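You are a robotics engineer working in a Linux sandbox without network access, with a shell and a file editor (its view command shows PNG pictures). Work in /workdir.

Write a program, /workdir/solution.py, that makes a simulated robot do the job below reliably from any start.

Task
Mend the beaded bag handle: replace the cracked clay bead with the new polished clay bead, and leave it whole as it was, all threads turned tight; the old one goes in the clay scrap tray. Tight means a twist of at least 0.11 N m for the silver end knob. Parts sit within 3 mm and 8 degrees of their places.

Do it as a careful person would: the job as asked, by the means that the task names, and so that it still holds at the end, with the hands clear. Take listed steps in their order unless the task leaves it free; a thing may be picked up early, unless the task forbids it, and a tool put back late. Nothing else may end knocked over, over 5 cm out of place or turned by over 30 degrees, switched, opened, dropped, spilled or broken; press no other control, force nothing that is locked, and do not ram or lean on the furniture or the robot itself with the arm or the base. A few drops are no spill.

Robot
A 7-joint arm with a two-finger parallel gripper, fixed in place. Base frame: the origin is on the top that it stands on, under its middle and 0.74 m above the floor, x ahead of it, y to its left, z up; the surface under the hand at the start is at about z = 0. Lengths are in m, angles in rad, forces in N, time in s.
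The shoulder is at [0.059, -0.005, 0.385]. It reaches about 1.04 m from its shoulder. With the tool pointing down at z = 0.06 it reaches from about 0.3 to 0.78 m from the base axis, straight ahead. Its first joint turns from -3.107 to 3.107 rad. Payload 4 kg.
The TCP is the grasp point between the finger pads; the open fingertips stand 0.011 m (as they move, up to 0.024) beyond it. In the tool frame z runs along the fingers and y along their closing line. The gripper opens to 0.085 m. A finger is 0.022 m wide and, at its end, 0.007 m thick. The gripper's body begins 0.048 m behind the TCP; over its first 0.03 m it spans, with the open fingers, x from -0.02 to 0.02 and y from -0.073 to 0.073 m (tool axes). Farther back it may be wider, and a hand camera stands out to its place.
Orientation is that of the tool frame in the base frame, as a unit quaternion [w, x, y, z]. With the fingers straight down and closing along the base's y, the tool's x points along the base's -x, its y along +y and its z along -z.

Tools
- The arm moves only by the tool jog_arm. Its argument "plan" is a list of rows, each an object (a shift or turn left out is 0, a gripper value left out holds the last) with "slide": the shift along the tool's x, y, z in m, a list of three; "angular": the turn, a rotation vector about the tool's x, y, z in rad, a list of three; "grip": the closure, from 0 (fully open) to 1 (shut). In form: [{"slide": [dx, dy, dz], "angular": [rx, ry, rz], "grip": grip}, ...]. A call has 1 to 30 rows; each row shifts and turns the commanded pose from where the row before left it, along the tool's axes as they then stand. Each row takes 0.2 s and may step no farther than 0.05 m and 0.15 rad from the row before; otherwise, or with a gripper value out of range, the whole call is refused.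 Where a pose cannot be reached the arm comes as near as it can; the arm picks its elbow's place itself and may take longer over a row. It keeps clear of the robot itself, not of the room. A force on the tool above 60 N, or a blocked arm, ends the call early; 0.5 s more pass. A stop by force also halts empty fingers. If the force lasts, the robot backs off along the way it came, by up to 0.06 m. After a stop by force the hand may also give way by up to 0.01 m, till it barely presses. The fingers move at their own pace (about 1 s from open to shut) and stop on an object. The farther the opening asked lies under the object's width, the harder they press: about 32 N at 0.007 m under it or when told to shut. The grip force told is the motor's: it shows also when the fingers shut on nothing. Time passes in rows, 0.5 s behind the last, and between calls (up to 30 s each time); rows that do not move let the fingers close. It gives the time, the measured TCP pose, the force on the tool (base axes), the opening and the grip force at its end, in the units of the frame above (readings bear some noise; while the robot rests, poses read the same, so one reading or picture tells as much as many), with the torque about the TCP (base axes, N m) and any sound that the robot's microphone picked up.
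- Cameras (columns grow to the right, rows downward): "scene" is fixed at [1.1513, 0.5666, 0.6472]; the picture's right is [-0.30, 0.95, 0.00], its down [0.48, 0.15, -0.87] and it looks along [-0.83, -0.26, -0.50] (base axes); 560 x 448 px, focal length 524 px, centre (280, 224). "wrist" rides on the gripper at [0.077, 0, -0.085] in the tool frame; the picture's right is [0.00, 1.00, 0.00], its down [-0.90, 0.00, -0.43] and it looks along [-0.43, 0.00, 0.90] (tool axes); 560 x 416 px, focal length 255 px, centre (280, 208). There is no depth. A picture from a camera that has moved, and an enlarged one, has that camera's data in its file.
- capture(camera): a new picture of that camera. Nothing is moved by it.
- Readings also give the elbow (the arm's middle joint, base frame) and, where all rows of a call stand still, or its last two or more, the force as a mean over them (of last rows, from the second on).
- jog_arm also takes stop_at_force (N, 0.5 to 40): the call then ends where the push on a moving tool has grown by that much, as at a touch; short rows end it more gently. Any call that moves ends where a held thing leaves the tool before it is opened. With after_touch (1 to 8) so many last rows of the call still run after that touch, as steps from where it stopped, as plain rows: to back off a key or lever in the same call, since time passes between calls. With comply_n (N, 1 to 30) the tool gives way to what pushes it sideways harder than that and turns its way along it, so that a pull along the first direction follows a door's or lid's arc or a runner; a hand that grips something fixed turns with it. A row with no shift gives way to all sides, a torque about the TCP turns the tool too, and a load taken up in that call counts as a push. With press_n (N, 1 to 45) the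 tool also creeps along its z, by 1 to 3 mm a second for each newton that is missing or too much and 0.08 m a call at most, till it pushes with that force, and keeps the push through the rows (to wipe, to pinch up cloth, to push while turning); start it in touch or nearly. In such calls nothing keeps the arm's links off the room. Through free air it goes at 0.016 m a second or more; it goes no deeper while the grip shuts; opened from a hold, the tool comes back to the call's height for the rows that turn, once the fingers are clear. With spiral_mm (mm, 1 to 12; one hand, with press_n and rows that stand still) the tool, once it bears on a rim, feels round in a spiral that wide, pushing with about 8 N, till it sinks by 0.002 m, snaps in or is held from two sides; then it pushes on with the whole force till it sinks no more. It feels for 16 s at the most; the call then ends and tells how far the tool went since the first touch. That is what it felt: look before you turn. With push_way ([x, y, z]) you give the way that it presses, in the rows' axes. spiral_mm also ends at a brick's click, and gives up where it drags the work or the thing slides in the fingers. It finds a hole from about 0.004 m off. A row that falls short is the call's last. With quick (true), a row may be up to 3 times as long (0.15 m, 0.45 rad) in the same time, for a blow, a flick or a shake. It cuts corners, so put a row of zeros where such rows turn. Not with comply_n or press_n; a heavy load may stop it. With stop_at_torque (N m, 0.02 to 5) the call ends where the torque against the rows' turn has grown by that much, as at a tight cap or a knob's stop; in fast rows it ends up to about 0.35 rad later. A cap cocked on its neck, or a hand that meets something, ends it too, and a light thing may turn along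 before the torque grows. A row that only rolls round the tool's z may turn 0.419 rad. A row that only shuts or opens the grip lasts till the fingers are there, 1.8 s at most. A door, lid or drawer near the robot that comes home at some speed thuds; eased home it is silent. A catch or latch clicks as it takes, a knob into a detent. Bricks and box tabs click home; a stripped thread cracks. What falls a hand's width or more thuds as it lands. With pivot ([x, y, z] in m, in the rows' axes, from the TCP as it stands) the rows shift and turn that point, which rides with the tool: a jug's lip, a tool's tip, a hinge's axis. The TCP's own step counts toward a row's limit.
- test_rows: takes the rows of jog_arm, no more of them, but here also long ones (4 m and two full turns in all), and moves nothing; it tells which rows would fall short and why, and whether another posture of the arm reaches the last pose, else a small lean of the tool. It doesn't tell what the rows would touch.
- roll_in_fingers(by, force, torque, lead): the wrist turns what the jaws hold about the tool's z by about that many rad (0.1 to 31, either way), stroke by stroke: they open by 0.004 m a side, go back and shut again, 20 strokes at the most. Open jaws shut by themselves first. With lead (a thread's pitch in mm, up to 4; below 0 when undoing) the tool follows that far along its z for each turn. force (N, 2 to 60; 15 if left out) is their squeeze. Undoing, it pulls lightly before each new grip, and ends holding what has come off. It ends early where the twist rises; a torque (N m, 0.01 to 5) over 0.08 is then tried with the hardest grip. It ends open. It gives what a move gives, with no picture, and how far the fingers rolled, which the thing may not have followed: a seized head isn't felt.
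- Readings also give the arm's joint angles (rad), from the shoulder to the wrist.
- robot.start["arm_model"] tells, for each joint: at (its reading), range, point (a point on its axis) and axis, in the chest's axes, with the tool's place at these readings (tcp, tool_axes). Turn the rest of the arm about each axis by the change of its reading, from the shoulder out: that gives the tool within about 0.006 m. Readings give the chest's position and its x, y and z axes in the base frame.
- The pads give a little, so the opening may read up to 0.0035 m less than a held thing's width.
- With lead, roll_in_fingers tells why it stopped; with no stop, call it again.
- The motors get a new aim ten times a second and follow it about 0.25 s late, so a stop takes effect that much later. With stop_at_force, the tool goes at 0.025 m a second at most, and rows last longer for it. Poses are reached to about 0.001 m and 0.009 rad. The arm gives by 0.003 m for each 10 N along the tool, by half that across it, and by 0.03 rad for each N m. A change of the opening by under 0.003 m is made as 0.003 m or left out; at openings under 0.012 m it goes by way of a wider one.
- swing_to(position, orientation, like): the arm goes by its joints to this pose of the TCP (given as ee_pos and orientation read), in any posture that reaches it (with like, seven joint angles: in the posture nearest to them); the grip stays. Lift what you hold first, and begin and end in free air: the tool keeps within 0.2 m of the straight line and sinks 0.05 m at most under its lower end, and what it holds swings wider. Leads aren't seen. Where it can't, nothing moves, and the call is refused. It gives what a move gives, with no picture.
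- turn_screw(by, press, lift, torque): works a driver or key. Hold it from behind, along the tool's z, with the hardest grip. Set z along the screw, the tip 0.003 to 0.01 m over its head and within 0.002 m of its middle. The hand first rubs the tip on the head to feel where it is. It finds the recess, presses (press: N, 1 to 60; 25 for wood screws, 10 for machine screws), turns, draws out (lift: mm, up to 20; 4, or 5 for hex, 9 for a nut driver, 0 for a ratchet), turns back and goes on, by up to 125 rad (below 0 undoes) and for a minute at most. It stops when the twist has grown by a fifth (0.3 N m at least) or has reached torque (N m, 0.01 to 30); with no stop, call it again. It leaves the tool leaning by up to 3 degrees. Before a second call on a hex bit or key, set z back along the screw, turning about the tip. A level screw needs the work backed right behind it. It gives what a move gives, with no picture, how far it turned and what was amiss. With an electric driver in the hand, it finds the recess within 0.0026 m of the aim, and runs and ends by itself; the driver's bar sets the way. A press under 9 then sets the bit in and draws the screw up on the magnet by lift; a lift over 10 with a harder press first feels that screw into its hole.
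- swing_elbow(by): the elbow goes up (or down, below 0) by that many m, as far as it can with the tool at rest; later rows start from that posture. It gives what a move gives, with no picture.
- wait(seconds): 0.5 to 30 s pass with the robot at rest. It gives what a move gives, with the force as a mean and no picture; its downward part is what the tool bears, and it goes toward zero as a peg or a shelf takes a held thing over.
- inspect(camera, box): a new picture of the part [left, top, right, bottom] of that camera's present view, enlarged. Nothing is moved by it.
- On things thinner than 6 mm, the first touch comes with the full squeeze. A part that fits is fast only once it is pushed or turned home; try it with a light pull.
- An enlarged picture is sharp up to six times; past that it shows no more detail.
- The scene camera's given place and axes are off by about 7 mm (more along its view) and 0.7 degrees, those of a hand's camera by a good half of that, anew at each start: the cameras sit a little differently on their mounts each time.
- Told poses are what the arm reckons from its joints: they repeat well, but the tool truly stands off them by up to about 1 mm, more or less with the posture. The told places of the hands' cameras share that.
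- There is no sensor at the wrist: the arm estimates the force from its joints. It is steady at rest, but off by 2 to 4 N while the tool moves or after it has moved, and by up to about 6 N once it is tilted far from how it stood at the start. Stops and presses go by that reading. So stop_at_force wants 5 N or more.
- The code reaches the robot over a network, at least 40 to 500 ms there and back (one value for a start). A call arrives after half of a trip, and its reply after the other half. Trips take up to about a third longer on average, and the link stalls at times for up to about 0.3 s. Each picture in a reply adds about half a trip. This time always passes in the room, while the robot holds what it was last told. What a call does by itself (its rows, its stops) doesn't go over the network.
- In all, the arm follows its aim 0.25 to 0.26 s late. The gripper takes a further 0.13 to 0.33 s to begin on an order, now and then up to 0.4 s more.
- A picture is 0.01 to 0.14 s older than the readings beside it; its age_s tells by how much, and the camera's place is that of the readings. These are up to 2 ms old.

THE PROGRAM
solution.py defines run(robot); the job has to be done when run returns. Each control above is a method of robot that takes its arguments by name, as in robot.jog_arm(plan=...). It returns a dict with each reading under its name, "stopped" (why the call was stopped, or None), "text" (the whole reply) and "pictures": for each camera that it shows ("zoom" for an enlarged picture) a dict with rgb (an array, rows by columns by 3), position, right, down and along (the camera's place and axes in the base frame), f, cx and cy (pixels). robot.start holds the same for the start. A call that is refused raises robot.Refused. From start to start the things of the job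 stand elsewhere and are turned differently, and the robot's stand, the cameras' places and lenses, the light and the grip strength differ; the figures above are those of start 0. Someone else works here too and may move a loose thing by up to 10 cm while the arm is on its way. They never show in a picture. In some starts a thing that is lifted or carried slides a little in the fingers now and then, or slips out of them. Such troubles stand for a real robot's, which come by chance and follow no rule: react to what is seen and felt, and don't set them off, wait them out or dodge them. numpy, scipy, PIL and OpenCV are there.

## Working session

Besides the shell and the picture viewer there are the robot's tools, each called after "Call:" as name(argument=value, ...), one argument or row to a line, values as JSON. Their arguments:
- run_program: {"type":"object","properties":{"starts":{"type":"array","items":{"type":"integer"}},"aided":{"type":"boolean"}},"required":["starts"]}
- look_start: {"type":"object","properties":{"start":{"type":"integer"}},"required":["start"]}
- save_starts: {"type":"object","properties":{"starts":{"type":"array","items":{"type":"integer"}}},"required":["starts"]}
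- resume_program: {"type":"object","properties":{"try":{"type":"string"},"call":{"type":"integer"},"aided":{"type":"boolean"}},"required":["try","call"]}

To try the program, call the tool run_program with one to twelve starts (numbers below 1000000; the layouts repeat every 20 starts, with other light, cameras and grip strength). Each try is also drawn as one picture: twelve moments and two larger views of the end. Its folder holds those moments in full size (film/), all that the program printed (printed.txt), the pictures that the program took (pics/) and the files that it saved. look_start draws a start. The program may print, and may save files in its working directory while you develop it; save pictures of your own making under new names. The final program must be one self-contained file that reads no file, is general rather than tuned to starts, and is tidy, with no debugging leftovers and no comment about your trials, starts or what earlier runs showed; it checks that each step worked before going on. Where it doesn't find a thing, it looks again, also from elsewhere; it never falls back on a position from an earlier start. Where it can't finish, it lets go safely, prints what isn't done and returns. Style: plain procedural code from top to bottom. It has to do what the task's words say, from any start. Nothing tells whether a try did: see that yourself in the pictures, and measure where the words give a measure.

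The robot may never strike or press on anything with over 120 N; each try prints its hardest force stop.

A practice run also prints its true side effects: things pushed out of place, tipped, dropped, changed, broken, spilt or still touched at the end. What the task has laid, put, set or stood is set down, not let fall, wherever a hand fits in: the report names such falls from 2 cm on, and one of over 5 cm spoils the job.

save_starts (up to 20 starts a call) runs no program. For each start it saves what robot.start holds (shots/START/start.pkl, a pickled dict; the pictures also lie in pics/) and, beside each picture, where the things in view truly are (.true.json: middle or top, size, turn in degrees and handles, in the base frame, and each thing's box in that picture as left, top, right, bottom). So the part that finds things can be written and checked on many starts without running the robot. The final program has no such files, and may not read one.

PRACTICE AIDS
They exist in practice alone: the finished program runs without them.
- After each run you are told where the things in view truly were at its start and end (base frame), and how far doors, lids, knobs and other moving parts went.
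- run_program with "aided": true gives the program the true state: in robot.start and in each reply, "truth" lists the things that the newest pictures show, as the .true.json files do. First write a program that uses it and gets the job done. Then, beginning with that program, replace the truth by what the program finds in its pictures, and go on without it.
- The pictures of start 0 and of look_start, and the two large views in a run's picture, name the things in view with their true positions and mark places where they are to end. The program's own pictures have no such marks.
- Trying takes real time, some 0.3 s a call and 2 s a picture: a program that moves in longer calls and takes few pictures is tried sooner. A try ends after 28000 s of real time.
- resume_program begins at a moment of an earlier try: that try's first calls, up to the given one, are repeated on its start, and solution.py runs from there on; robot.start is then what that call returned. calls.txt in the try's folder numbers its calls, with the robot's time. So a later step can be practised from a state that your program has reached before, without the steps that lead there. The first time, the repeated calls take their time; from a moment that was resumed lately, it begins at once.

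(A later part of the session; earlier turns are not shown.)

Call:
run_program(
  starts=[2,5,7,15,14,13,18,12],
  aided=true,
)

```text
start 2: the program ran to its end; ended at 1256 s after 491 calls; force stops 0; side effects: none; picture: runs/016_start2/film.png
truly, at the start (base frame, m): amber bead middle [0.205, 0.55, 0.064], turned 90.0 degrees; turquoise bead middle [0.205, 0.55, 0.082], turned 90.0 degrees; silver spacer bead middle [0.205, 0.55, 0.097], turned 90.0 degrees; polished clay bead middle [0.321, 0.455, 0.013], turned -102.0 degrees; silver spacer bead middle [0.205, 0.55, 0.134], turned 90.0 degrees; turquoise bead middle [0.205, 0.55, 0.15], turned 90.0 degrees; amber bead middle [0.205, 0.55, 0.168], turned 90.0 degrees; silver end knob middle [0.205, 0.55, 0.187], turned 90.0 degrees; cracked clay bead middle [0.205, 0.55, 0.116], turned 90.0 degrees; handle scrap top [0.205, 0.79, 0.005], turned 90.0 degrees
truly, at the end (base frame, m): amber bead middle [0.205, 0.55, 0.064], turned 90.0 degrees; turquoise bead middle [0.205, 0.55, 0.082], turned 90.0 degrees; silver spacer bead middle [0.205, 0.55, 0.097], turned 90.0 degrees; polished clay bead middle [0.205, 0.55, 0.116], turned -88.0 degrees; silver spacer bead middle [0.205, 0.551, 0.134], turned 125.0 degrees; turquoise bead middle [0.205, 0.55, 0.15], turned 47.0 degrees; amber bead middle [0.205, 0.55, 0.168], turned 109.0 degrees; silver end knob middle [0.205, 0.55, 0.187], turned 88.0 degrees; cracked clay bead middle [0.193, 0.789, 0.018], turned 95.0 degrees; handle scrap top [0.204, 0.79, 0.005], turned 90.0 degrees; bead board middle [0.2, 0.34, 0.011], turned 90.0 degrees; clay scrap tray middle [0.204, 0.79, 0.013], turned 90.0 degrees
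The knob: dropped on purpose.
The amber bead: dropped on purpose.
The turquoise bead: dropped on purpose.
The turquoise bead: the fingers did not close on it.
The spacer: dropped on purpose.
TORQUE 28.6 [[89.0], (0.11, 'the twist at', 0.017, [89.0]), (0.6, '', 1.501, [88.0])]
The handle is mended and tight, and the cracked bead lies in the scrap tray.

start 5: the program ran to its end; ended at 1112 s after 490 calls; force stops 0; side effects: none; picture: runs/016_start5/film.png
truly, at the start (base frame, m): amber bead middle [0.155, 0.55, 0.064], turned 90.0 degrees; turquoise bead middle [0.155, 0.55, 0.082], turned 90.0 degrees; silver spacer bead middle [0.155, 0.55, 0.097], turned 90.0 degrees; polished clay bead middle [0.279, 0.44, 0.013], turned 13.0 degrees; silver spacer bead middle [0.155, 0.55, 0.134], turned 90.0 degrees; turquoise bead middle [0.155, 0.55, 0.15], turned 90.0 degrees; amber bead middle [0.155, 0.55, 0.168], turned 90.0 degrees; silver end knob middle [0.155, 0.55, 0.187], turned 90.0 degrees; cracked clay bead middle [0.155, 0.55, 0.116], turned 90.0 degrees; handle scrap top [0.155, 0.79, 0.005], turned 90.0 degrees
truly, at the end (base frame, m): amber bead middle [0.155, 0.55, 0.064], turned 90.0 degrees; turquoise bead middle [0.155, 0.55, 0.082], turned 90.0 degrees; silver spacer bead middle [0.155, 0.55, 0.097], turned 90.0 degrees; polished clay bead middle [0.279, 0.44, 0.013], turned 13.0 degrees; silver spacer bead middle [0.155, 0.55, 0.134], turned 90.0 degrees; turquoise bead middle [0.155, 0.55, 0.15], turned 90.0 degrees; silver end knob middle [0.266, 0.595, 0.015], turned -152.0 degrees; cracked clay bead middle [0.155, 0.55, 0.116], turned 90.0 degrees; handle scrap top [0.155, 0.79, 0.005], turned 90.0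 degrees; leaflet middle [-0.093, 0.672, 0.133], turned 100.0 degrees; clay scrap tray middle [0.155, 0.79, 0.013], turned 90.0 degrees
The knob: dropped on purpose.
The amber bead: dropped on purpose.
The amber bead: it is nowhere to be seen.
The amber bead: it is nowhere to be seen.
The amber bead: it is nowhere to be seen.
The amber bead: it is nowhere to be seen.
The amber bead: it is nowhere to be seen.
Stopped: the amber bead gave trouble 6 times over.
Not done: take off the amber bead, take off the turquoise bead, take off the spacer, scrap the cracked bead, put on the polished bead, put on the spacer, put on the turquoise bead, put on the amber bead, put on and tighten the knob

start 7: the program ran to its end; ended at 1985 s after 814 calls; force stops 0; side effects: none; picture: runs/016_start7/film.png
truly, at the start (base frame, m): amber bead middle [0.205, 0.55, 0.064], turned 90.0 degrees; turquoise bead middle [0.205, 0.55, 0.082], turned 90.0 degrees; polished clay bead middle [0.192, 0.635, 0.013], turned 73.0 degrees; silver spacer bead middle [0.205, 0.55, 0.134], turned 90.0 degrees; turquoise bead middle [0.205, 0.55, 0.15], turned 90.0 degrees; amber bead middle [0.205, 0.55, 0.168], turned 90.0 degrees; silver end knob middle [0.205, 0.55, 0.187], turned 90.0 degrees; cracked clay bead middle [0.205, 0.55, 0.116], turned 90.0 degrees; handle scrap top [0.205, 0.79, 0.005], turned 90.0 degrees
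truly, at the end (base frame, m): amber bead middle [0.205, 0.55, 0.064], turned 90.0 degrees; turquoise bead middle [0.205, 0.55, 0.082], turned 90.0 degrees; silver spacer bead middle [0.205, 0.55, 0.097], turned 90.0 degrees; polished clay bead middle [0.205, 0.55, 0.116], turned 4.0 degrees; silver spacer bead middle [0.206, 0.55, 0.134], turned -25.0 degrees; turquoise bead middle [0.205, 0.55, 0.15], turned 116.0 degrees; amber bead middle [0.205, 0.55, 0.168], turned 77.0 degrees; silver end knob middle [0.205, 0.55, 0.187], turned 40.0 degrees; cracked clay bead middle [0.205, 0.791, 0.018], turned 94.0 degrees; handle scrap top [0.205, 0.79, 0.005], turned 90.0 degrees; bead board middle [0.2, 0.34, 0.011], turned 90.0 degrees; clay scrap tray middle [0.205, 0.79, 0.013], turned 90.0 degrees; leaflet middle [-0.101, 0.726, 0.133], turned 104.0 degrees
The knob: dropped on purpose.
The amber bead: dropped on purpose.
The turquoise bead: dropped on purpose.
The spacer: dropped on purpose.
The spacer: it cannot be gripped from straight above.
The spacer: it cannot be gripped from straight above.
The spacer: it cannot be gripped from straight above.
The spacer: it slipped out of the fingers.
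TORQUE 21.6 [[40.0], (0.11, 'the twist at', 0.017, [40.0]), (0.6, '', 1.501, [40.0])]
The handle is mended and tight, and the cracked bead lies in the scrap tray.

start 15: the program ran to its end; ended at 1161 s after 454 calls; force stops 0; side effects: none; picture: runs/016_start15/film.png
truly, at the start (base frame, m): amber bead middle [0.255, 0.55, 0.064], turned 90.0 degrees; turquoise bead middle [0.255, 0.55, 0.082], turned 90.0 degrees; polished clay bead middle [0.308, 0.482, 0.013], turned 27.0 degrees; silver spacer bead middle [0.255, 0.55, 0.134], turned 90.0 degrees; turquoise bead middle [0.255, 0.55, 0.15], turned 90.0 degrees; amber bead middle [0.255, 0.55, 0.168], turned 90.0 degrees; silver end knob middle [0.255, 0.55, 0.187], turned 90.0 degrees; cracked clay bead middle [0.255, 0.55, 0.116], turned 90.0 degrees; handle scrap top [0.255, 0.79, 0.005], turned 90.0 degrees
truly, at the end (base frame, m): amber bead middle [0.255, 0.55, 0.064], turned 90.0 degrees; turquoise bead middle [0.255, 0.55, 0.082], turned 90.0 degrees; polished clay bead middle [0.255, 0.55, 0.116], turned 106.0 degrees; silver spacer bead middle [0.255, 0.55, 0.134], turned -144.0 degrees; turquoise bead middle [0.255, 0.55, 0.15], turned -136.0 degrees; amber bead middle [0.255, 0.549, 0.168], turned 56.0 degrees; silver end knob middle [0.255, 0.55, 0.187], turned -59.0 degrees; cracked clay bead middle [0.247, 0.789, 0.018], turned 96.0 degrees; handle scrap top [0.255, 0.79, 0.005], turned 90.0 degrees; bead board middle [0.25, 0.34, 0.011], turned 90.0 degrees; clay scrap tray middle [0.255, 0.79, 0.013], turned 90.0 degrees
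The knob: dropped on purpose.
The amber bead: dropped on purpose.
The turquoise bead: dropped on purpose.
The spacer: dropped on purpose.
TORQUE 21.3 [[-59.0], (0.11, 'the twist at', 0.384, [-58.0]), (0.6, '', 1.501, [-59.0])]
The handle is mended and tight, and the cracked bead lies in the scrap tray.

start 14: the program ran to its end; ended at 1470 s after 911 calls; force stops 0; side effects: none; picture: runs/016_start14/film.png
truly, at the start (base frame, m): amber bead middle [0.205, -0.55, 0.064], turned 90.0 degrees; turquoise bead middle [0.205, -0.55, 0.082], turned 90.0 degrees; silver spacer bead middle [0.205, -0.55, 0.097], turned 90.0 degrees; polished clay bead middle [0.305, -0.599, 0.013], turned -139.0 degrees; silver spacer bead middle [0.205, -0.55, 0.134], turned 90.0 degrees; turquoise bead middle [0.205, -0.55, 0.15], turned 90.0 degrees; amber bead middle [0.205, -0.55, 0.168], turned 90.0 degrees; silver end knob middle [0.205, -0.55, 0.187], turned 90.0 degrees; cracked clay bead middle [0.205, -0.55, 0.116], turned 90.0 degrees; handle scrap top [0.205, -0.31, 0.005], turned 90.0 degrees
truly, at the end (base frame, m): amber bead middle [0.205, -0.55, 0.064], turned 90.0 degrees; turquoise bead middle [0.205, -0.55, 0.082], turned 90.0 degrees; silver spacer bead middle [0.205, -0.55, 0.097], turned 90.0 degrees; polished clay bead middle [0.205, -0.55, 0.116], turned -148.0 degrees; silver spacer bead middle [0.193, -0.43, 0.006], turned 108.0 degrees; turquoise bead middle [0.361, -0.55, 0.01], turned 138.0 degrees; amber bead middle [0.265, -0.448, 0.008], turned -152.0 degrees; silver end knob middle [0.313, -0.498, 0.012], turned 161.0 degrees; cracked clay bead middle [0.204, -0.314, 0.018], turned -20.0 degrees; handle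 scrap top [0.205, -0.31, 0.005], turned 90.0 degrees; leaflet middle [-0.026, -0.445, 0.133], turned 78.0 degrees; clay scrap tray middle [0.205, -0.31, 0.013], turned 90.0 degrees
The knob: dropped on purpose.
The amber bead: dropped on purpose.
The turquoise bead: dropped on purpose.
The spacer: dropped on purpose.
The spacer: it cannot be gripped from straight above.
The spacer: the fingers did not close on it.
The spacer: it cannot be gripped from straight above.
The spacer: it cannot be gripped from straight above.
The spacer: it cannot be gripped from straight above.
The spacer: the arm did not get where it was sent.
Stopped: the spacer gave trouble 6 times over.
Not done: put on the spacer, put on the turquoise bead, put on the amber bead, put on and tighten the knob

start 13: the program ran to its end; ended at 888 s after 384 calls; force stops 0; side effects: none; picture: runs/016_start13/film.png
truly, at the start (base frame, m): amber bead middle [0.103, -0.392, 0.064], turned -45.0 degrees; turquoise bead middle [0.103, -0.392, 0.082], turned -45.0 degrees; silver spacer bead middle [0.103, -0.392, 0.097], turned -45.0 degrees; polished clay bead middle [0.161, -0.378, 0.013], turned 154.0 degrees; silver spacer bead middle [0.103, -0.392, 0.134], turned -45.0 degrees; turquoise bead middle [0.103, -0.392, 0.15], turned -45.0 degrees; amber bead middle [0.103, -0.392, 0.168], turned -45.0 degrees; silver end knob middle [0.103, -0.392, 0.187], turned -45.0 degrees; cracked clay bead middle [0.103, -0.392, 0.116], turned -45.0 degrees; handle scrap top [0.272, -0.562, 0.005], turned -45.0 degrees; leaflet middle [0.419, -0.245, 0.133], turned -27.0 degrees
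truly, at the end (base frame, m): amber bead middle [0.103, -0.392, 0.064], turned -45.0 degrees; turquoise bead middle [0.103, -0.392, 0.082], turned -45.0 degrees; silver spacer bead middle [0.103, -0.392, 0.097], turned -45.0 degrees; polished clay bead middle [0.16, -0.367, 0.013], turned 155.0 degrees; silver spacer bead middle [0.158, -0.414, 0.006], turned 71.0 degrees; turquoise bead middle [0.007, -0.464, 0.01], turned 168.0 degrees; amber bead middle [0.103, -0.51, 0.008], turned 3.0 degrees; silver end knob middle [0.174, -0.488, 0.012], turned 76.0 degrees; cracked clay bead middle [0.103, -0.392, 0.116], turned -45.0 degrees; handle scrap top [0.272, -0.562, 0.005], turned -45.0 degrees; clay scrap tray middle [0.272, -0.562, 0.013], turned -45.0 degrees; leaflet middle [0.419, -0.245, 0.133], turned -27.0 degrees; bead board middle [-0.044, -0.237, 0.011], turned -44.0 degrees
The knob: dropped on purpose.
The amber bead: dropped on purpose.
The amber bead: the hand met something on its way down.
The amber bead: it slipped out of the fingers.
The turquoise bead: dropped on purpose.
The turquoise bead: it slipped out of the fingers.
The spacer: dropped on purpose.
The spacer: the hand met something on its way down.
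The spacer: the hand met something on its way down.
The spacer: the hand met something on its way down.
The spacer: the hand met something on its way down.
The spacer: the hand met something on its way down.
Stopped: the spacer gave trouble 6 times over.
Not done: take off the spacer, scrap the cracked bead, put on the polished bead, put on the spacer, put on the turquoise bead, put on the amber bead, put on and tighten the knob

start 18: the program ran to its end; ended at 1990 s after 997 calls; force stops 0; side effects: none; picture: runs/016_start18/film.png
truly, at the start (base frame, m): amber bead middle [0.205, 0.5, 0.064], turned 90.0 degrees; turquoise bead middle [0.205, 0.5, 0.082], turned 90.0 degrees; silver spacer bead middle [0.205, 0.5, 0.097], turned 90.0 degrees; polished clay bead middle [0.22, 0.332, 0.013], turned -175.0 degrees; silver spacer bead middle [0.205, 0.5, 0.134], turned 90.0 degrees; turquoise bead middle [0.205, 0.5, 0.15], turned 90.0 degrees; amber bead middle [0.205, 0.5, 0.168], turned 90.0 degrees; silver end knob middle [0.205, 0.5, 0.187], turned 90.0 degrees; cracked clay bead middle [0.205, 0.5, 0.116], turned 90.0 degrees; handle scrap top [0.307, 0.491, 0.005], turned 86.0 degrees
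truly, at the end (base frame, m): amber bead middle [0.205, 0.5, 0.064], turned 90.0 degrees; turquoise bead middle [0.205, 0.5, 0.082], turned 90.0 degrees; polished clay bead middle [0.205, 0.501, 0.116], turned 149.0 degrees; silver spacer bead middle [0.205, 0.5, 0.134], turned -78.0 degrees; turquoise bead middle [0.205, 0.5, 0.15], turned 20.0 degrees; amber bead middle [0.203, 0.383, 0.008], turned 100.0 degrees; silver end knob middle [0.292, 0.373, 0.012], turned -144.0 degrees; cracked clay bead middle [0.304, 0.491, 0.018], turned 166.0 degrees; handle scrap top [0.307, 0.491, 0.005], turned 86.0 degrees; clay scrap tray middle [0.307, 0.491, 0.013], turned 86.0 degrees; bead board middle [0.14, 0.241, 0.011], turned 112.0 degrees
The knob: dropped on purpose.
The amber bead: dropped on purpose.
The turquoise bead: dropped on purpose.
The spacer: dropped on purpose.
The polished bead: dropped on purpose.
The amber bead: it cannot be gripped from straight above.
The amber bead: it cannot be gripped from straight above.
The amber bead: it cannot be gripped from straight above.
The amber bead: it cannot be gripped from straight above.
The amber bead: it cannot be gripped from straight above.
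The amber bead: it cannot be gripped from straight above.
Stopped: the amber bead gave trouble 6 times over.
Not done: put on the amber bead, put on and tighten the knob

start 12: the program ran to its end; ended at 1253 s after 470 calls; force stops 0; side effects: none; picture: runs/016_start12/film.png
truly, at the start (base frame, m): amber bead middle [0.534, 0.173, 0.064], turned 45.0 degrees; turquoise bead middle [0.534, 0.173, 0.082], turned 45.0 degrees; polished clay bead middle [0.633, 0.198, 0.013], turned -130.0 degrees; silver spacer bead middle [0.534, 0.173, 0.134], turned 45.0 degrees; turquoise bead middle [0.534, 0.173, 0.15], turned 45.0 degrees; amber bead middle [0.534, 0.173, 0.168], turned 45.0 degrees; silver end knob middle [0.534, 0.173, 0.187], turned 45.0 degrees; cracked clay bead middle [0.534, 0.173, 0.116], turned 45.0 degrees; handle scrap top [0.704, 0.343, 0.005], turned 45.0 degrees; bead board middle [0.382, 0.028, 0.011], turned 45.0 degrees
truly, at the end (base frame, m): amber bead middle [0.534, 0.173, 0.064], turned 45.0 degrees; turquoise bead middle [0.534, 0.173, 0.082], turned 45.0 degrees; silver spacer bead middle [0.534, 0.173, 0.097], turned 45.0 degrees; polished clay bead middle [0.533, 0.173, 0.116], turned -126.0 degrees; silver spacer bead middle [0.533, 0.173, 0.134], turned 129.0 degrees; turquoise bead middle [0.534, 0.173, 0.15], turned 41.0 degrees; amber bead middle [0.533, 0.173, 0.168], turned 90.0 degrees; silver end knob middle [0.534, 0.173, 0.187], turned 64.0 degrees; cracked clay bead middle [0.699, 0.349, 0.018], turned 2.0 degrees; handle scrap top [0.704, 0.343, 0.005], turned 45.0 degrees; bead board middle [0.382, 0.028, 0.011], turned 45.0 degrees; clay scrap tray middle [0.704, 0.343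, 0.013], turned 45.0 degrees
The knob: dropped on purpose.
The amber bead: dropped on purpose.
The amber bead: the arm did not get where it was sent.
The turquoise bead: dropped on purpose.
The turquoise bead: the arm did not get where it was sent.
The turquoise bead: the arm did not get where it was sent.
The turquoise bead: the arm did not get where it was sent.
The spacer: dropped on purpose.
TORQUE 19.1 [[64.0], (0.11, 'the twist at', 0.0, [64.0]), (0.6, '', 1.501, [64.0])]
The handle is mended and tight, and the cracked bead lies in the scrap tray.
```

```bash
cd /workdir; cat > tmp/summ.py <<'EOF'
import re,glob,sys,numpy as np
for f in sorted(glob.glob('/workdir/runs/%s/log.txt'%sys.argv[1])):
    out=[]
    for l in open(f,errors='ignore'):
        if m:=re.search(r'fit_part\((\w+).*?-> \(([\d.]+) (\[.*?\]) (\[.*?\])',l):
            out.append('%s:%s%s'%(m[1][:3],m[2][1:4],'' if eval(m[4])[2]>.9 else 'L%.1f'%np.arccos(eval(m[4])[2])))
        elif re.search(r'recognised.*False',l): out[-1]+='x'
        elif m:=re.search(r'best_option.*-> \((\[.*?\]) ([\d.]+)',l):
            p=eval(m[1])
            if abs(p[4])>.01: out.append('(p%.1f t%.1f r%.2f)'%(p[4],p[3]-np.arctan2(p[1],p[0]-.06),np.hypot(p[1],p[0]-.06)))
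        elif 'DROPPED' in l: out.append('|DROP')
        elif 'spiral' in l: out.append('SPIRAL')
        elif 'SWING' in l: out.append('SW')
        elif 'passed its limit' in l: out.append('FORCE')
        elif m:=re.search(r"(pick_up|set_down|thread_bead|start_thread|tighten).*!! Setback\('(.{14})",l): out.append('!'+m[2])
    print(f.split('/')[3],' '.join(out)[:int(sys.argv[2]) if len(sys.argv)>2 else 900])
EOF
python3 tmp/summ.py '016*' 750
```

```text
016_start12 SW pol:.67 (p1.0 t1.2 r0.59) |DROP kno:.36L1.8 (p-0.4 t1.5 r0.54) (p1.0 t1.2 r0.55) (p0.8 t-1.2 r0.50) |DROP amb:.58L1.6 (p-0.6 t-2.1 r0.45) (p1.0 t-1.2 r0.40) !the arm did no (p1.0 t1.5 r0.49) (p1.0 t1.2 r0.63) |DROP tur:.59L1.6 (p-0.6 t1.2 r0.62) (p1.0 t-1.2 r0.41) !the arm did no (p1.0 t-1.2 r0.41) !the arm did no (p1.0 t-1.2 r0.45) !the arm did no (p1.0 t-1.2 r0.49) (p-0.9 t-1.8 r0.43) |DROP spa:.51 (p-0.2 t-0.3 r0.45) (p-0.2 t0.0 r0.61) (p0.4 t-0.9 r0.72) cra:.52 pol:.67 spa:.55 tur:.71 amb:.60 kno:.34
016_start13 pol:.61 (p0.9 t2.1 r0.44) |DROP kno:.31 (p-0.2 t-0.0 r0.43) (p-0.2 t-0.0 r0.50) (p-0.9 t-0.9 r0.43) |DROP amb:.48L1.6 (p-0.6 t-0.9 r0.37) !the hand met s amb:.53L1.6 (p-0.4 t-0.9 r0.37) !it slipped out amb:.59L1.6 (p-0.6 t-0.8 r0.37) (p1.0 t1.2 r0.51) (p-1.0 t-1.8 r0.47) |DROP SW tur:.67 !it slipped out tur:.66 (p0.5 t1.4 r0.33) (p0.5 t1.5 r0.47) (p-0.8 t0.9 r0.45) |DROP spa:.58 (p-0.2 t0.9 r0.43) !the hand met s spa:.58 (p-0.5 t1.0 r0.43) !the hand met s spa:.62 (p0.5 t-2.1 r0.43) !the hand met s spa:.59 (p0.2 t-2.1 r0.43) !the hand met s spa:.59 (p-0.2 t1.2 r0.43) !the hand met s
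016_start14 pol:.64 (p0.8 t-1.5 r0.58) |DROP kno:.32 (p-1.0 t1.5 r0.63) |DROP amb:.61L1.6 (p-0.6 t2.4 r0.65) (p1.0 t-1.2 r0.49) SW (p-1.0 t2.1 r0.46) |DROP SW tur:.71 (p-0.7 t-0.6 r0.46) |DROP spa:.50 (p-0.2 t-0.0 r0.44) (p-0.2 t0.6 r0.45) (p0.4 t-2.1 r0.35) cra:.51 pol:.58 spa:.54 (p-0.2 t0.6 r0.46) (p-0.2 t0.6 r0.46) spa:.51 (p-0.2 t0.6 r0.46) (p-0.2 t0.6 r0.45) spa:.53 (p-0.2 t0.6 r0.45) (p-0.2 t0.6 r0.46) spa:.52 (p-0.2 t0.6 r0.46) (p-0.2 t0.6 r0.46) spa:.50 (p-0.2 t0.6 r0.46) !the fingers di spa:.05L1.6x spa:.50 (p-0.2 t1.2 r0.44) (p-0.2 t0.6 r0.46) spa:.52 (p-0.2 t0.6 r0.46) (p-0.2 t0.6 r0.46) spa:.53 (p-0.2 t0.6 r0.46) (p-0.2 t0.6 r0.46) spa:.52 (p-0.2 t0.6 r0.46) (p-0.2 t0.6 r0.46) spa:.53 (p-0.2 t0.6 r0.46) (p-0.2 t0.6 r0.46) spa:.54 (p-0.2 t0
016_start15 pol:.66 (p0.9 t1.5 r0.59) |DROP kno:.35L1.8 (p-0.2 t1.9 r0.60) (p1.0 t-1.2 r0.49) SW (p0.8 t-1.5 r0.59) |DROP amb:.60 (p-0.5 t2.1 r0.54) (p-0.5 t-1.5 r0.63) (p0.9 t1.5 r0.60) |DROP tur:.63 (p-0.9 t2.1 r0.43) |DROP SW spa:.51 (p-0.2 t0.1 r0.45) (p-0.2 t0.0 r0.57) (p0.4 t-0.0 r0.80) cra:.57 pol:.62 spa:.54 tur:.70 amb:.59 kno:.33
016_start18 pol:.62 (p-0.9 t-1.5 r0.41) |DROP kno:.31L1.8 (p-0.2 t-0.5 r0.40) (p1.0 t1.8 r0.44) (p-1.0 t-1.2 r0.47) |DROP amb:.59L1.6 (p-0.6 t-0.6 r0.48) (p1.0 t-1.5 r0.42) (p-0.8 t-1.5 r0.63) |DROP tur:.68 (p-0.9 t-2.1 r0.41) |DROP SW spa:.47 (p0.4 t1.5 r0.55) cra:.49 pol:.61 (p-0.2 t-0.0 r0.37) |DROP !dropped on pur pol:.65 spa:.50 tur:.68 amb:.57 (p-0.2 t-0.0 r0.42) (p-0.2 t-0.6 r0.41) amb:.58 (p-0.2 t-0.4 r0.42) (p-0.2 t-0.6 r0.41) amb:.56 (p-0.2 t-0.4 r0.41) (p-0.2 t-0.6 r0.41) amb:.54 (p-0.2 t-0.4 r0.41) (p-0.2 t-0.6 r0.41) amb:.56 (p-0.2 t-0.4 r0.41) (p-0.2 t-0.6 r0.41) amb:.56 (p-0.2 t-0.4 r0.42) (p-0.2 t-0.6 r0.41) amb:.56 (p-0.2 t-0.4 r0.42) (p-0.2 t-0.6 r0.41) amb:.58 (p-0.2 t-0.4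 r0.41) (p-0.2 t-0.6 r0.41) amb:.58 (p-0.2 t-0.4 r0.41) (p-0.2
016_start2 pol:.67 (p-0.8 t1.8 r0.61) |DROP SW kno:.34L1.8 (p-0.4 t1.2 r0.58) (p1.0 t-1.2 r0.49) SW (p1.0 t-1.2 r0.63) |DROP SW amb:.65L1.6 (p-0.2 t0.1 r0.60) (p1.0 t1.5 r0.61) (p-0.9 t-0.9 r0.46) |DROP tur:.68 (p-0.2 t-0.3 r0.45) !the fingers di tur:.07L1.6x tur:.69 (p-0.2 t-0.6 r0.39) (p-0.2 t-0.6 r0.59) (p0.8 t-1.8 r0.44) |DROP spa:.50 (p-0.2 t-0.0 r0.41) (p-0.2 t0.0 r0.54) (p0.4 t0.0 r0.79) cra:.56 pol:.68 spa:.47 tur:.70 amb:.61 kno:.33
016_start5 pol:.65 (p-0.9 t-1.2 r0.55) |DROP kno:.30L1.8 (p1.0 t1.2 r0.63) (p-0.7 t-0.9 r0.39) |DROP amb:.19L1.6x amb:.12L1.6x amb:.11L1.6x amb:.17L1.6x !it is nowhere  SW amb:.22L1.6x amb:.12L1.6x amb:.11L1.6x amb:.18L1.6x !it is nowhere  amb:.22L1.6x amb:.12L1.6x amb:.10L1.6x amb:.17L1.6x amb:.15L1.6x !it is nowhere  amb:.20L1.6x amb:.10L1.6x amb:.12L1.6x amb:.16L1.6x !it is nowhere  amb:.16L1.6x amb:.12L1.6x amb:.12L1.6x amb:.17L1.6x !it is nowhere 
016_start7 pol:.67 (p0.8 t1.5 r0.45) |DROP kno:.31 (p-0.2 t-1.0 r0.40) (p-0.2 t0.0 r0.54) (p0.9 t2.1 r0.48) |DROP amb:.61 (p0.8 t1.2 r0.43) |DROP SW tur:.66 (p0.8 t-1.2 r0.45) |DROP spa:.47 (p-0.2 t-0.0 r0.47) (p-0.2 t0.0 r0.46) (p0.4 t0.0 r0.80) cra:.53 pol:.66 spa:.49 (p-0.2 t0.0 r0.46) (p-0.2 t-0.0 r0.46) spa:.49 (p-0.2 t0.0 r0.45) (p-0.2 t0.0 r0.46) spa:.50 (p-0.2 t-0.0 r0.46) (p-0.2 t-0.0 r0.46) spa:.49 (p-0.2 t0.0 r0.46) (p-0.2 t-0.0 r0.46) spa:.45 (p-0.2 t0.0 r0.46) (p-0.2 t-0.0 r0.46) spa:.48 (p-0.2 t0.0 r0.46) (p-0.2 t0.0 r0.46) spa:.49 (p-0.2 t0.0 r0.46) (p-0.2 t-0.0 r0.46) spa:.46 (p-0.2 t-0.0 r0.46) (p-0.2 t-0.0 r0.46) spa:.50 (p-0.2 t0.0 r0.46) (p-0.2 t-0.0 r0.46) spa:.49 (p-0.2 t0.0 r0.46) (p-0.2 t-0.0 r0.45) spa:.50 (p-0.2 t0.0 r0.46) (
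```

```bash
cd /workdir; grep -a -E "fit_part\(amber|best_option" runs/016_start18/log.txt | tail -8 | cut -c1-200; echo; grep -a -A12 "DROPPED spacer" runs/016_start13/log.txt | grep -v -E "colour_inside|in_reach" | cut -c1-220; grep -a -E "best_option|feel_to" runs/016_start13/log.txt | tail -10 | cut -c1-200; echo; grep -a -B4 "did not get" runs/016_start12/log.txt | grep -v -E "TRUE|in_reach" | cut -c1-300 | head -16
```

```text
1867.8 c928 best_option() -> ([0.2087,0.388,0.0275,0.7599,-0.25] 0.024 -0.250 0.100) | p[0.2064,0.3844,0.2506] w0.0335 f[1.8,0.3,0.3]
1887.6 c939 best_option() -> ([0.2082,0.387,0.0273,0.6112,-0.25] 0.024 0.002) | p[0.209,0.388,0.2506] w0.0237 f[0.,0.,-0.9]
1909.6 c952 fit_part(amber bead [0.2042,0.3844,0.008]) -> (0.552 [0.2035,0.3846,0.0079] [0.,0.,1.]) | p[0.204,0.3843,0.2505] w0.0343 f[1.3,0.7,-0.3]
1909.6 c953 best_option() -> ([0.2078,0.3878,0.0275,0.762,-0.25] 0.024 -0.250 0.100) | p[0.204,0.3843,0.2505] w0.0343 f[1.3,0.7,-0.3]
1930.2 c964 best_option() -> ([0.2077,0.3866,0.028,0.6112,-0.25] 0.024 0.002) | p[0.2085,0.388,0.2496] w0.0229 f[0.7,0.2,-0.1]
1953.0 c977 fit_part(amber bead [0.2047,0.3845,0.008]) -> (0.570 [0.2037,0.3847,0.0076] [0.,0.,1.]) | p[0.2048,0.3843,0.2512] w0.0341 f[1.7,0.5,-0.9]
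1953.0 c978 best_option() -> ([0.2083,0.388,0.0275,0.7608,-0.25] 0.024 -0.250 0.100) | p[0.2048,0.3843,0.2512] w0.0341 f[1.7,0.5,-0.9]
1974.8 c990 best_option() -> ([0.2084,0.3871,0.0283,0.6112,-0.25] 0.024 0.002) | p[0.209,0.3885,0.2496] w0.0231 f[-0.2,0.6,0.3]

 717.4 c283 DROPPED spacer | p[0.2188,-0.4213,0.251] w0.0331 f[-2.2,0.3,-1.3]
 736.6 c294 survey([0.1026,-0.3911,0.]) -> ({} {} {}) | p[0.103,-0.3904,0.4206] w0.0331 f[-0.2,-0.3,-0.3]
 736.6 c294 candidates(spacer) -> ([0.1542,-0.4117,0.016] [0.0725,-0.4136,0.016] [0.0611,-0.3547,0.016]) | p[0.103,-0.3904,0.4206] w0.0331 f[-0.2,-0.3,-0.3]
 742.6 c297 TRUE polished cla [0.161, -0.378, 0.013] t0; silver space [0.158, -0.414, 0.006] t0; turquoise be [0.007, -0.464, 0.01] t0; amber bead [0.103, -0.51, 0.008] t0; silver end k [0.174, -0.488, 0.012] t0 | p[0.15
 748.4 c300 TRUE polished cla [0.161, -0.378, 0.013] t0; silver space [0.158, -0.414, 0.006] t0; turquoise be [0.007, -0.464, 0.01] t0; amber bead [0.103, -0.51, 0.008] t0; silver end k [0.174, -0.488, 0.012] t0 | p[0.15
 748.4 c300 fit_part(spacer [0.1542,-0.4117,0.016]) -> (0.585 [0.158,-0.4127,0.0059] [0.,0.,1.]) | p[0.1547,-0.4111,0.2512] w0.0331 f[-2.1,-1.6,1.3]
 748.4 c300 recognised(spacer 0.585 [0.158,-0.4127,0.0059] [0.,0.,1.]) -> True | p[0.1547,-0.4111,0.2512] w0.0331 f[-2.1,-1.6,1.3]
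 748.4 c300 examine(spacer [0.1542,-0.4117,0.016]) -> ([0.158,-0.4127,0.0059] [0.,0.,1.]) | p[0.1547,-0.4111,0.2512] w0.0331 f[-2.1,-1.6,1.3]
 748.4 c301 best_option() -> ([0.1663,-0.4166,0.0258,-0.4376,-0.25] 0.023 -0.250 0.120) | p[0.1547,-0.4111,0.2512] w0.0331 f[-2.1,-1.6,1.3]
 760.0 c308 line_up([0.1663,-0.4166,0.0608,-0.4376,-0.25]) -> None | p[0.167,-0.4159,0.0613] w0.0391 f[-1.1,0.3,1.]
 748.4 c301 best_option() -> ([0.1663,-0.4166,0.0258,-0.4376,-0.25] 0.023 -0.250 0.120) | p[0.1547,-0.4111,0.2512] w0.0331 f[-2.1,-1.6,1.3]
 762.5 c309 feel_to([0.1663,-0.4166,0.0258,-0.4376,-0.25]) -> True | p[0.1668,-0.4171,0.0447] w0.0391 f[-1.6,2.2,0.2]
 776.6 c319 best_option() -> ([0.1713,-0.4166,0.0229,-0.2876,-0.5] 0.023 -0.500 0.170) | p[0.1587,-0.4124,0.2507] w0.0391 f[-3.4,-1.9,0.9]
 790.9 c327 feel_to([0.1713,-0.4166,0.0229,-0.2876,-0.5]) -> True | p[0.1718,-0.4176,0.0411] w0.0391 f[-2.1,-0.8,-0.3]
 805.1 c337 best_option() -> ([0.1712,-0.4167,0.0229,-3.4376,0.5] 0.023 0.500 0.170) | p[0.1579,-0.4129,0.25] w0.0391 f[0.5,-0.1,1.9]
 820.8 c345 feel_to([0.1712,-0.4167,0.0229,-3.4376,0.5]) -> True | p[0.1715,-0.417,0.04] w0.0391 f[-0.4,-0.3,1.]
 836.5 c355 best_option() -> ([0.1668,-0.4154,0.0258,-3.4376,0.25] 0.023 0.250 0.120) | p[0.1585,-0.4125,0.25] w0.0391 f[0.6,0.6,1.1]
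 855.0 c364 feel_to([0.1668,-0.4154,0.0258,-3.4376,0.25]) -> True | p[0.1675,-0.4155,0.0571] w0.0391 f[1.1,0.3,-0.7]
 870.1 c374 best_option() -> ([0.1671,-0.4139,0.0258,-0.1376,-0.25] 0.023 -0.250 0.120) | p[0.158,-0.4124,0.2506] w0.0391 f[-1.4,-0.3,1.4]
 883.7 c382 feel_to([0.1671,-0.4139,0.0258,-0.1376,-0.25]) -> True | p[0.168,-0.4148,0.0396] w0.0391 f[-1.6,0.3,3.5]

 446.2 c140 pick_up(amber bead) -> None | p[0.4356,0.2488,0.2506] w0.0232 f[0.6,-0.1,-1.5]
 446.2 c141 best_option() -> ([0.4049,0.2078,0.0188,-0.696,0.97] 0.024 0.001) | p[0.4356,0.2488,0.2506] w0.0232 f[0.6,-0.1,-1.5]
 453.0 c145 STOP jog_arm stopped in row 4: the arm was blocked (forearm on something outside); the commanded pose is now the measured o | p[0.4058,0.2073,0.2508] w0.0232 f[-1.2,-0.7,0.5]
 455.3 c145 set_down([0.97,0.77,1.17]) !! Setback('the arm did not get where it was sent') | p[0.4063,0.2121,0.1702] w0.0232 f[-1.2,-0.3,-0.7]
--
 559.4 c199 pick_up(turquoise bead) -> None | p[0.6696,0.1139,0.2501] w0.0259 f[0.3,-1.,-0.8]
 559.4 c200 best_option() -> ([0.4066,0.2141,0.0188,-0.679,0.97] 0.027 0.000) | p[0.6696,0.1139,0.2501] w0.0259 f[0.3,-1.,-0.8]
 568.6 c204 STOP jog_arm stopped in row 5: the arm was blocked (forearm on something outside); the commanded pose is now the measured o | p[0.4061,0.2144,0.2502] w0.0259 f[1.5,-1.2,-0.5]
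 571.1 c204 set_down([0.97,0.77,1.17]) !! Setback('the arm did not get where it was sent') | p[0.4081,0.2186,0.1343] w0.0259 f[-1.2,-0.5,-0.6]
 571.1 c205 best_option() -> ([0.3858,0.249,0.0188,-0.5796,0.97] 0.027 0.019) | p[0.4081,0.2186,0.1343] w0.0259 f[-1.2,-0.5,-0.6]
 574.1 c208 STOP jog_arm stopped in row 4: the arm was blocked; the commanded pose is now the measured one | p[0.3863,0.2491,0.2506] w0.0259 f[-0.8,-0.1,0.3]
 576.4 c208 set_down([0.97,0.77,1.17]) !! Setback('the arm did not get where it was sent') | p[0.3861,0.2495,0.1577] w0.0259 f[-1.3,0.6,-0.8]
 576.4 c209 best_option() -> ([0.4261,0.2535,0.0188,-0.624,0.97] 0.027 0.000) | p[0.3861,0.2495,0.1577] w0.0259 f[-1.3,0.6,-0.8]
 579.5 c212 STOP jog_arm stopped in row 5: the arm was blocked (forearm on something outside); the commanded pose is now the measured o | p[0.426,0.2535,0.2494] w0.0259 f[-1.5,-1.3,1.]
 582.7 c212 set_down([0.97,0.77,1.17]) !! Setback('the arm did not get where it was sent') | p[0.4294,0.2558,0.0571] w0.0259 f[-1.5,-1.4,-0.1]
```

```bash
cd /workdir; ls; ls src runs tmp; wc -l src/*.py; cat src/build.sh
```

```text
collect.py
lib0.py
lib1.py
pics
runs
shots
solution.py
src
start0
tmp
runs:
002_start1
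003_start1
004_start17
005_start17
006_start17
007_start17
008_start17
009_start17
010_start0
010_start2
010_start3
010_start5
010_start8
010_start9
011_start1
011_start10
011_start11
011_start12
011_start14
011_start16
011_start19
011_start28
011_start29
011_start4
011_start6
011_start7
012_start17
013_start0
013_start1
013_start11
013_start16
013_start19
013_start9
014_start11
014_start2
014_start3
014_start4
014_start5
014_start6
014_start7
014_start8
015_start0
015_start1
015_start11
015_start3
015_start4
015_start7
016_start12
016_start13
016_start14
016_start15
016_start18
016_start2
016_start5
016_start7

src:
a_head.py
b_vision.py
build.sh
c_motion.py
d_look.py
e_task.py
main.py
z_dev.py
z_drop.py
z_torque.py

tmp:
a.png
c2.py
cal0.pkl
cal1.pkl
cal10.pkl
cal11.pkl
cal12.pkl
cal14.pkl
cal16.pkl
cal19.pkl
cal2.pkl
cal28.pkl
cal29.pkl
cal3.pkl
cal4.pkl
cal5.pkl
cal6.pkl
cal7.pkl
cal8.pkl
cal9.pkl
col.py
data.py
ed.py
ev.py
fitprof.py
fitprof2.py
fix.pkl
lying.pkl
m_scene_0.png
m_scene_1.png
m_scene_2.png
m_scene_3.png
m_wrist_0.png
m_wrist_1.png
m_wrist_2.png
m_wrist_3.png
mont.py
sheet.py
src_bak1
summ.py
t1.py
t10.py
t11.py
t12.py
t13.py
t14.py
t2.py
t3.py
t4.py
t5.py
t6.py
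t7.py
t8.py
t9.py
vis.py
   122 src/a_head.py
   307 src/b_vision.py
   290 src/c_motion.py
   170 src/d_look.py
   305 src/e_task.py
  1194 src/main.py
    52 src/z_dev.py
    18 src/z_drop.py
    15 src/z_torque.py
  2473 total
#!/bin/bash
cd /workdir/src
cat a_head.py b_vision.py c_motion.py d_look.py e_task.py > main.py
if [ "$1" = final ]; then cp main.py ../solution.py; else cat main.py z_dev.py $2 $3 > ../solution.py; fi
python3 -m pyflakes main.py 2>/dev/null; python3 -c "import ast;ast.parse(open('../solution.py').read())"; wc -l main.py
```

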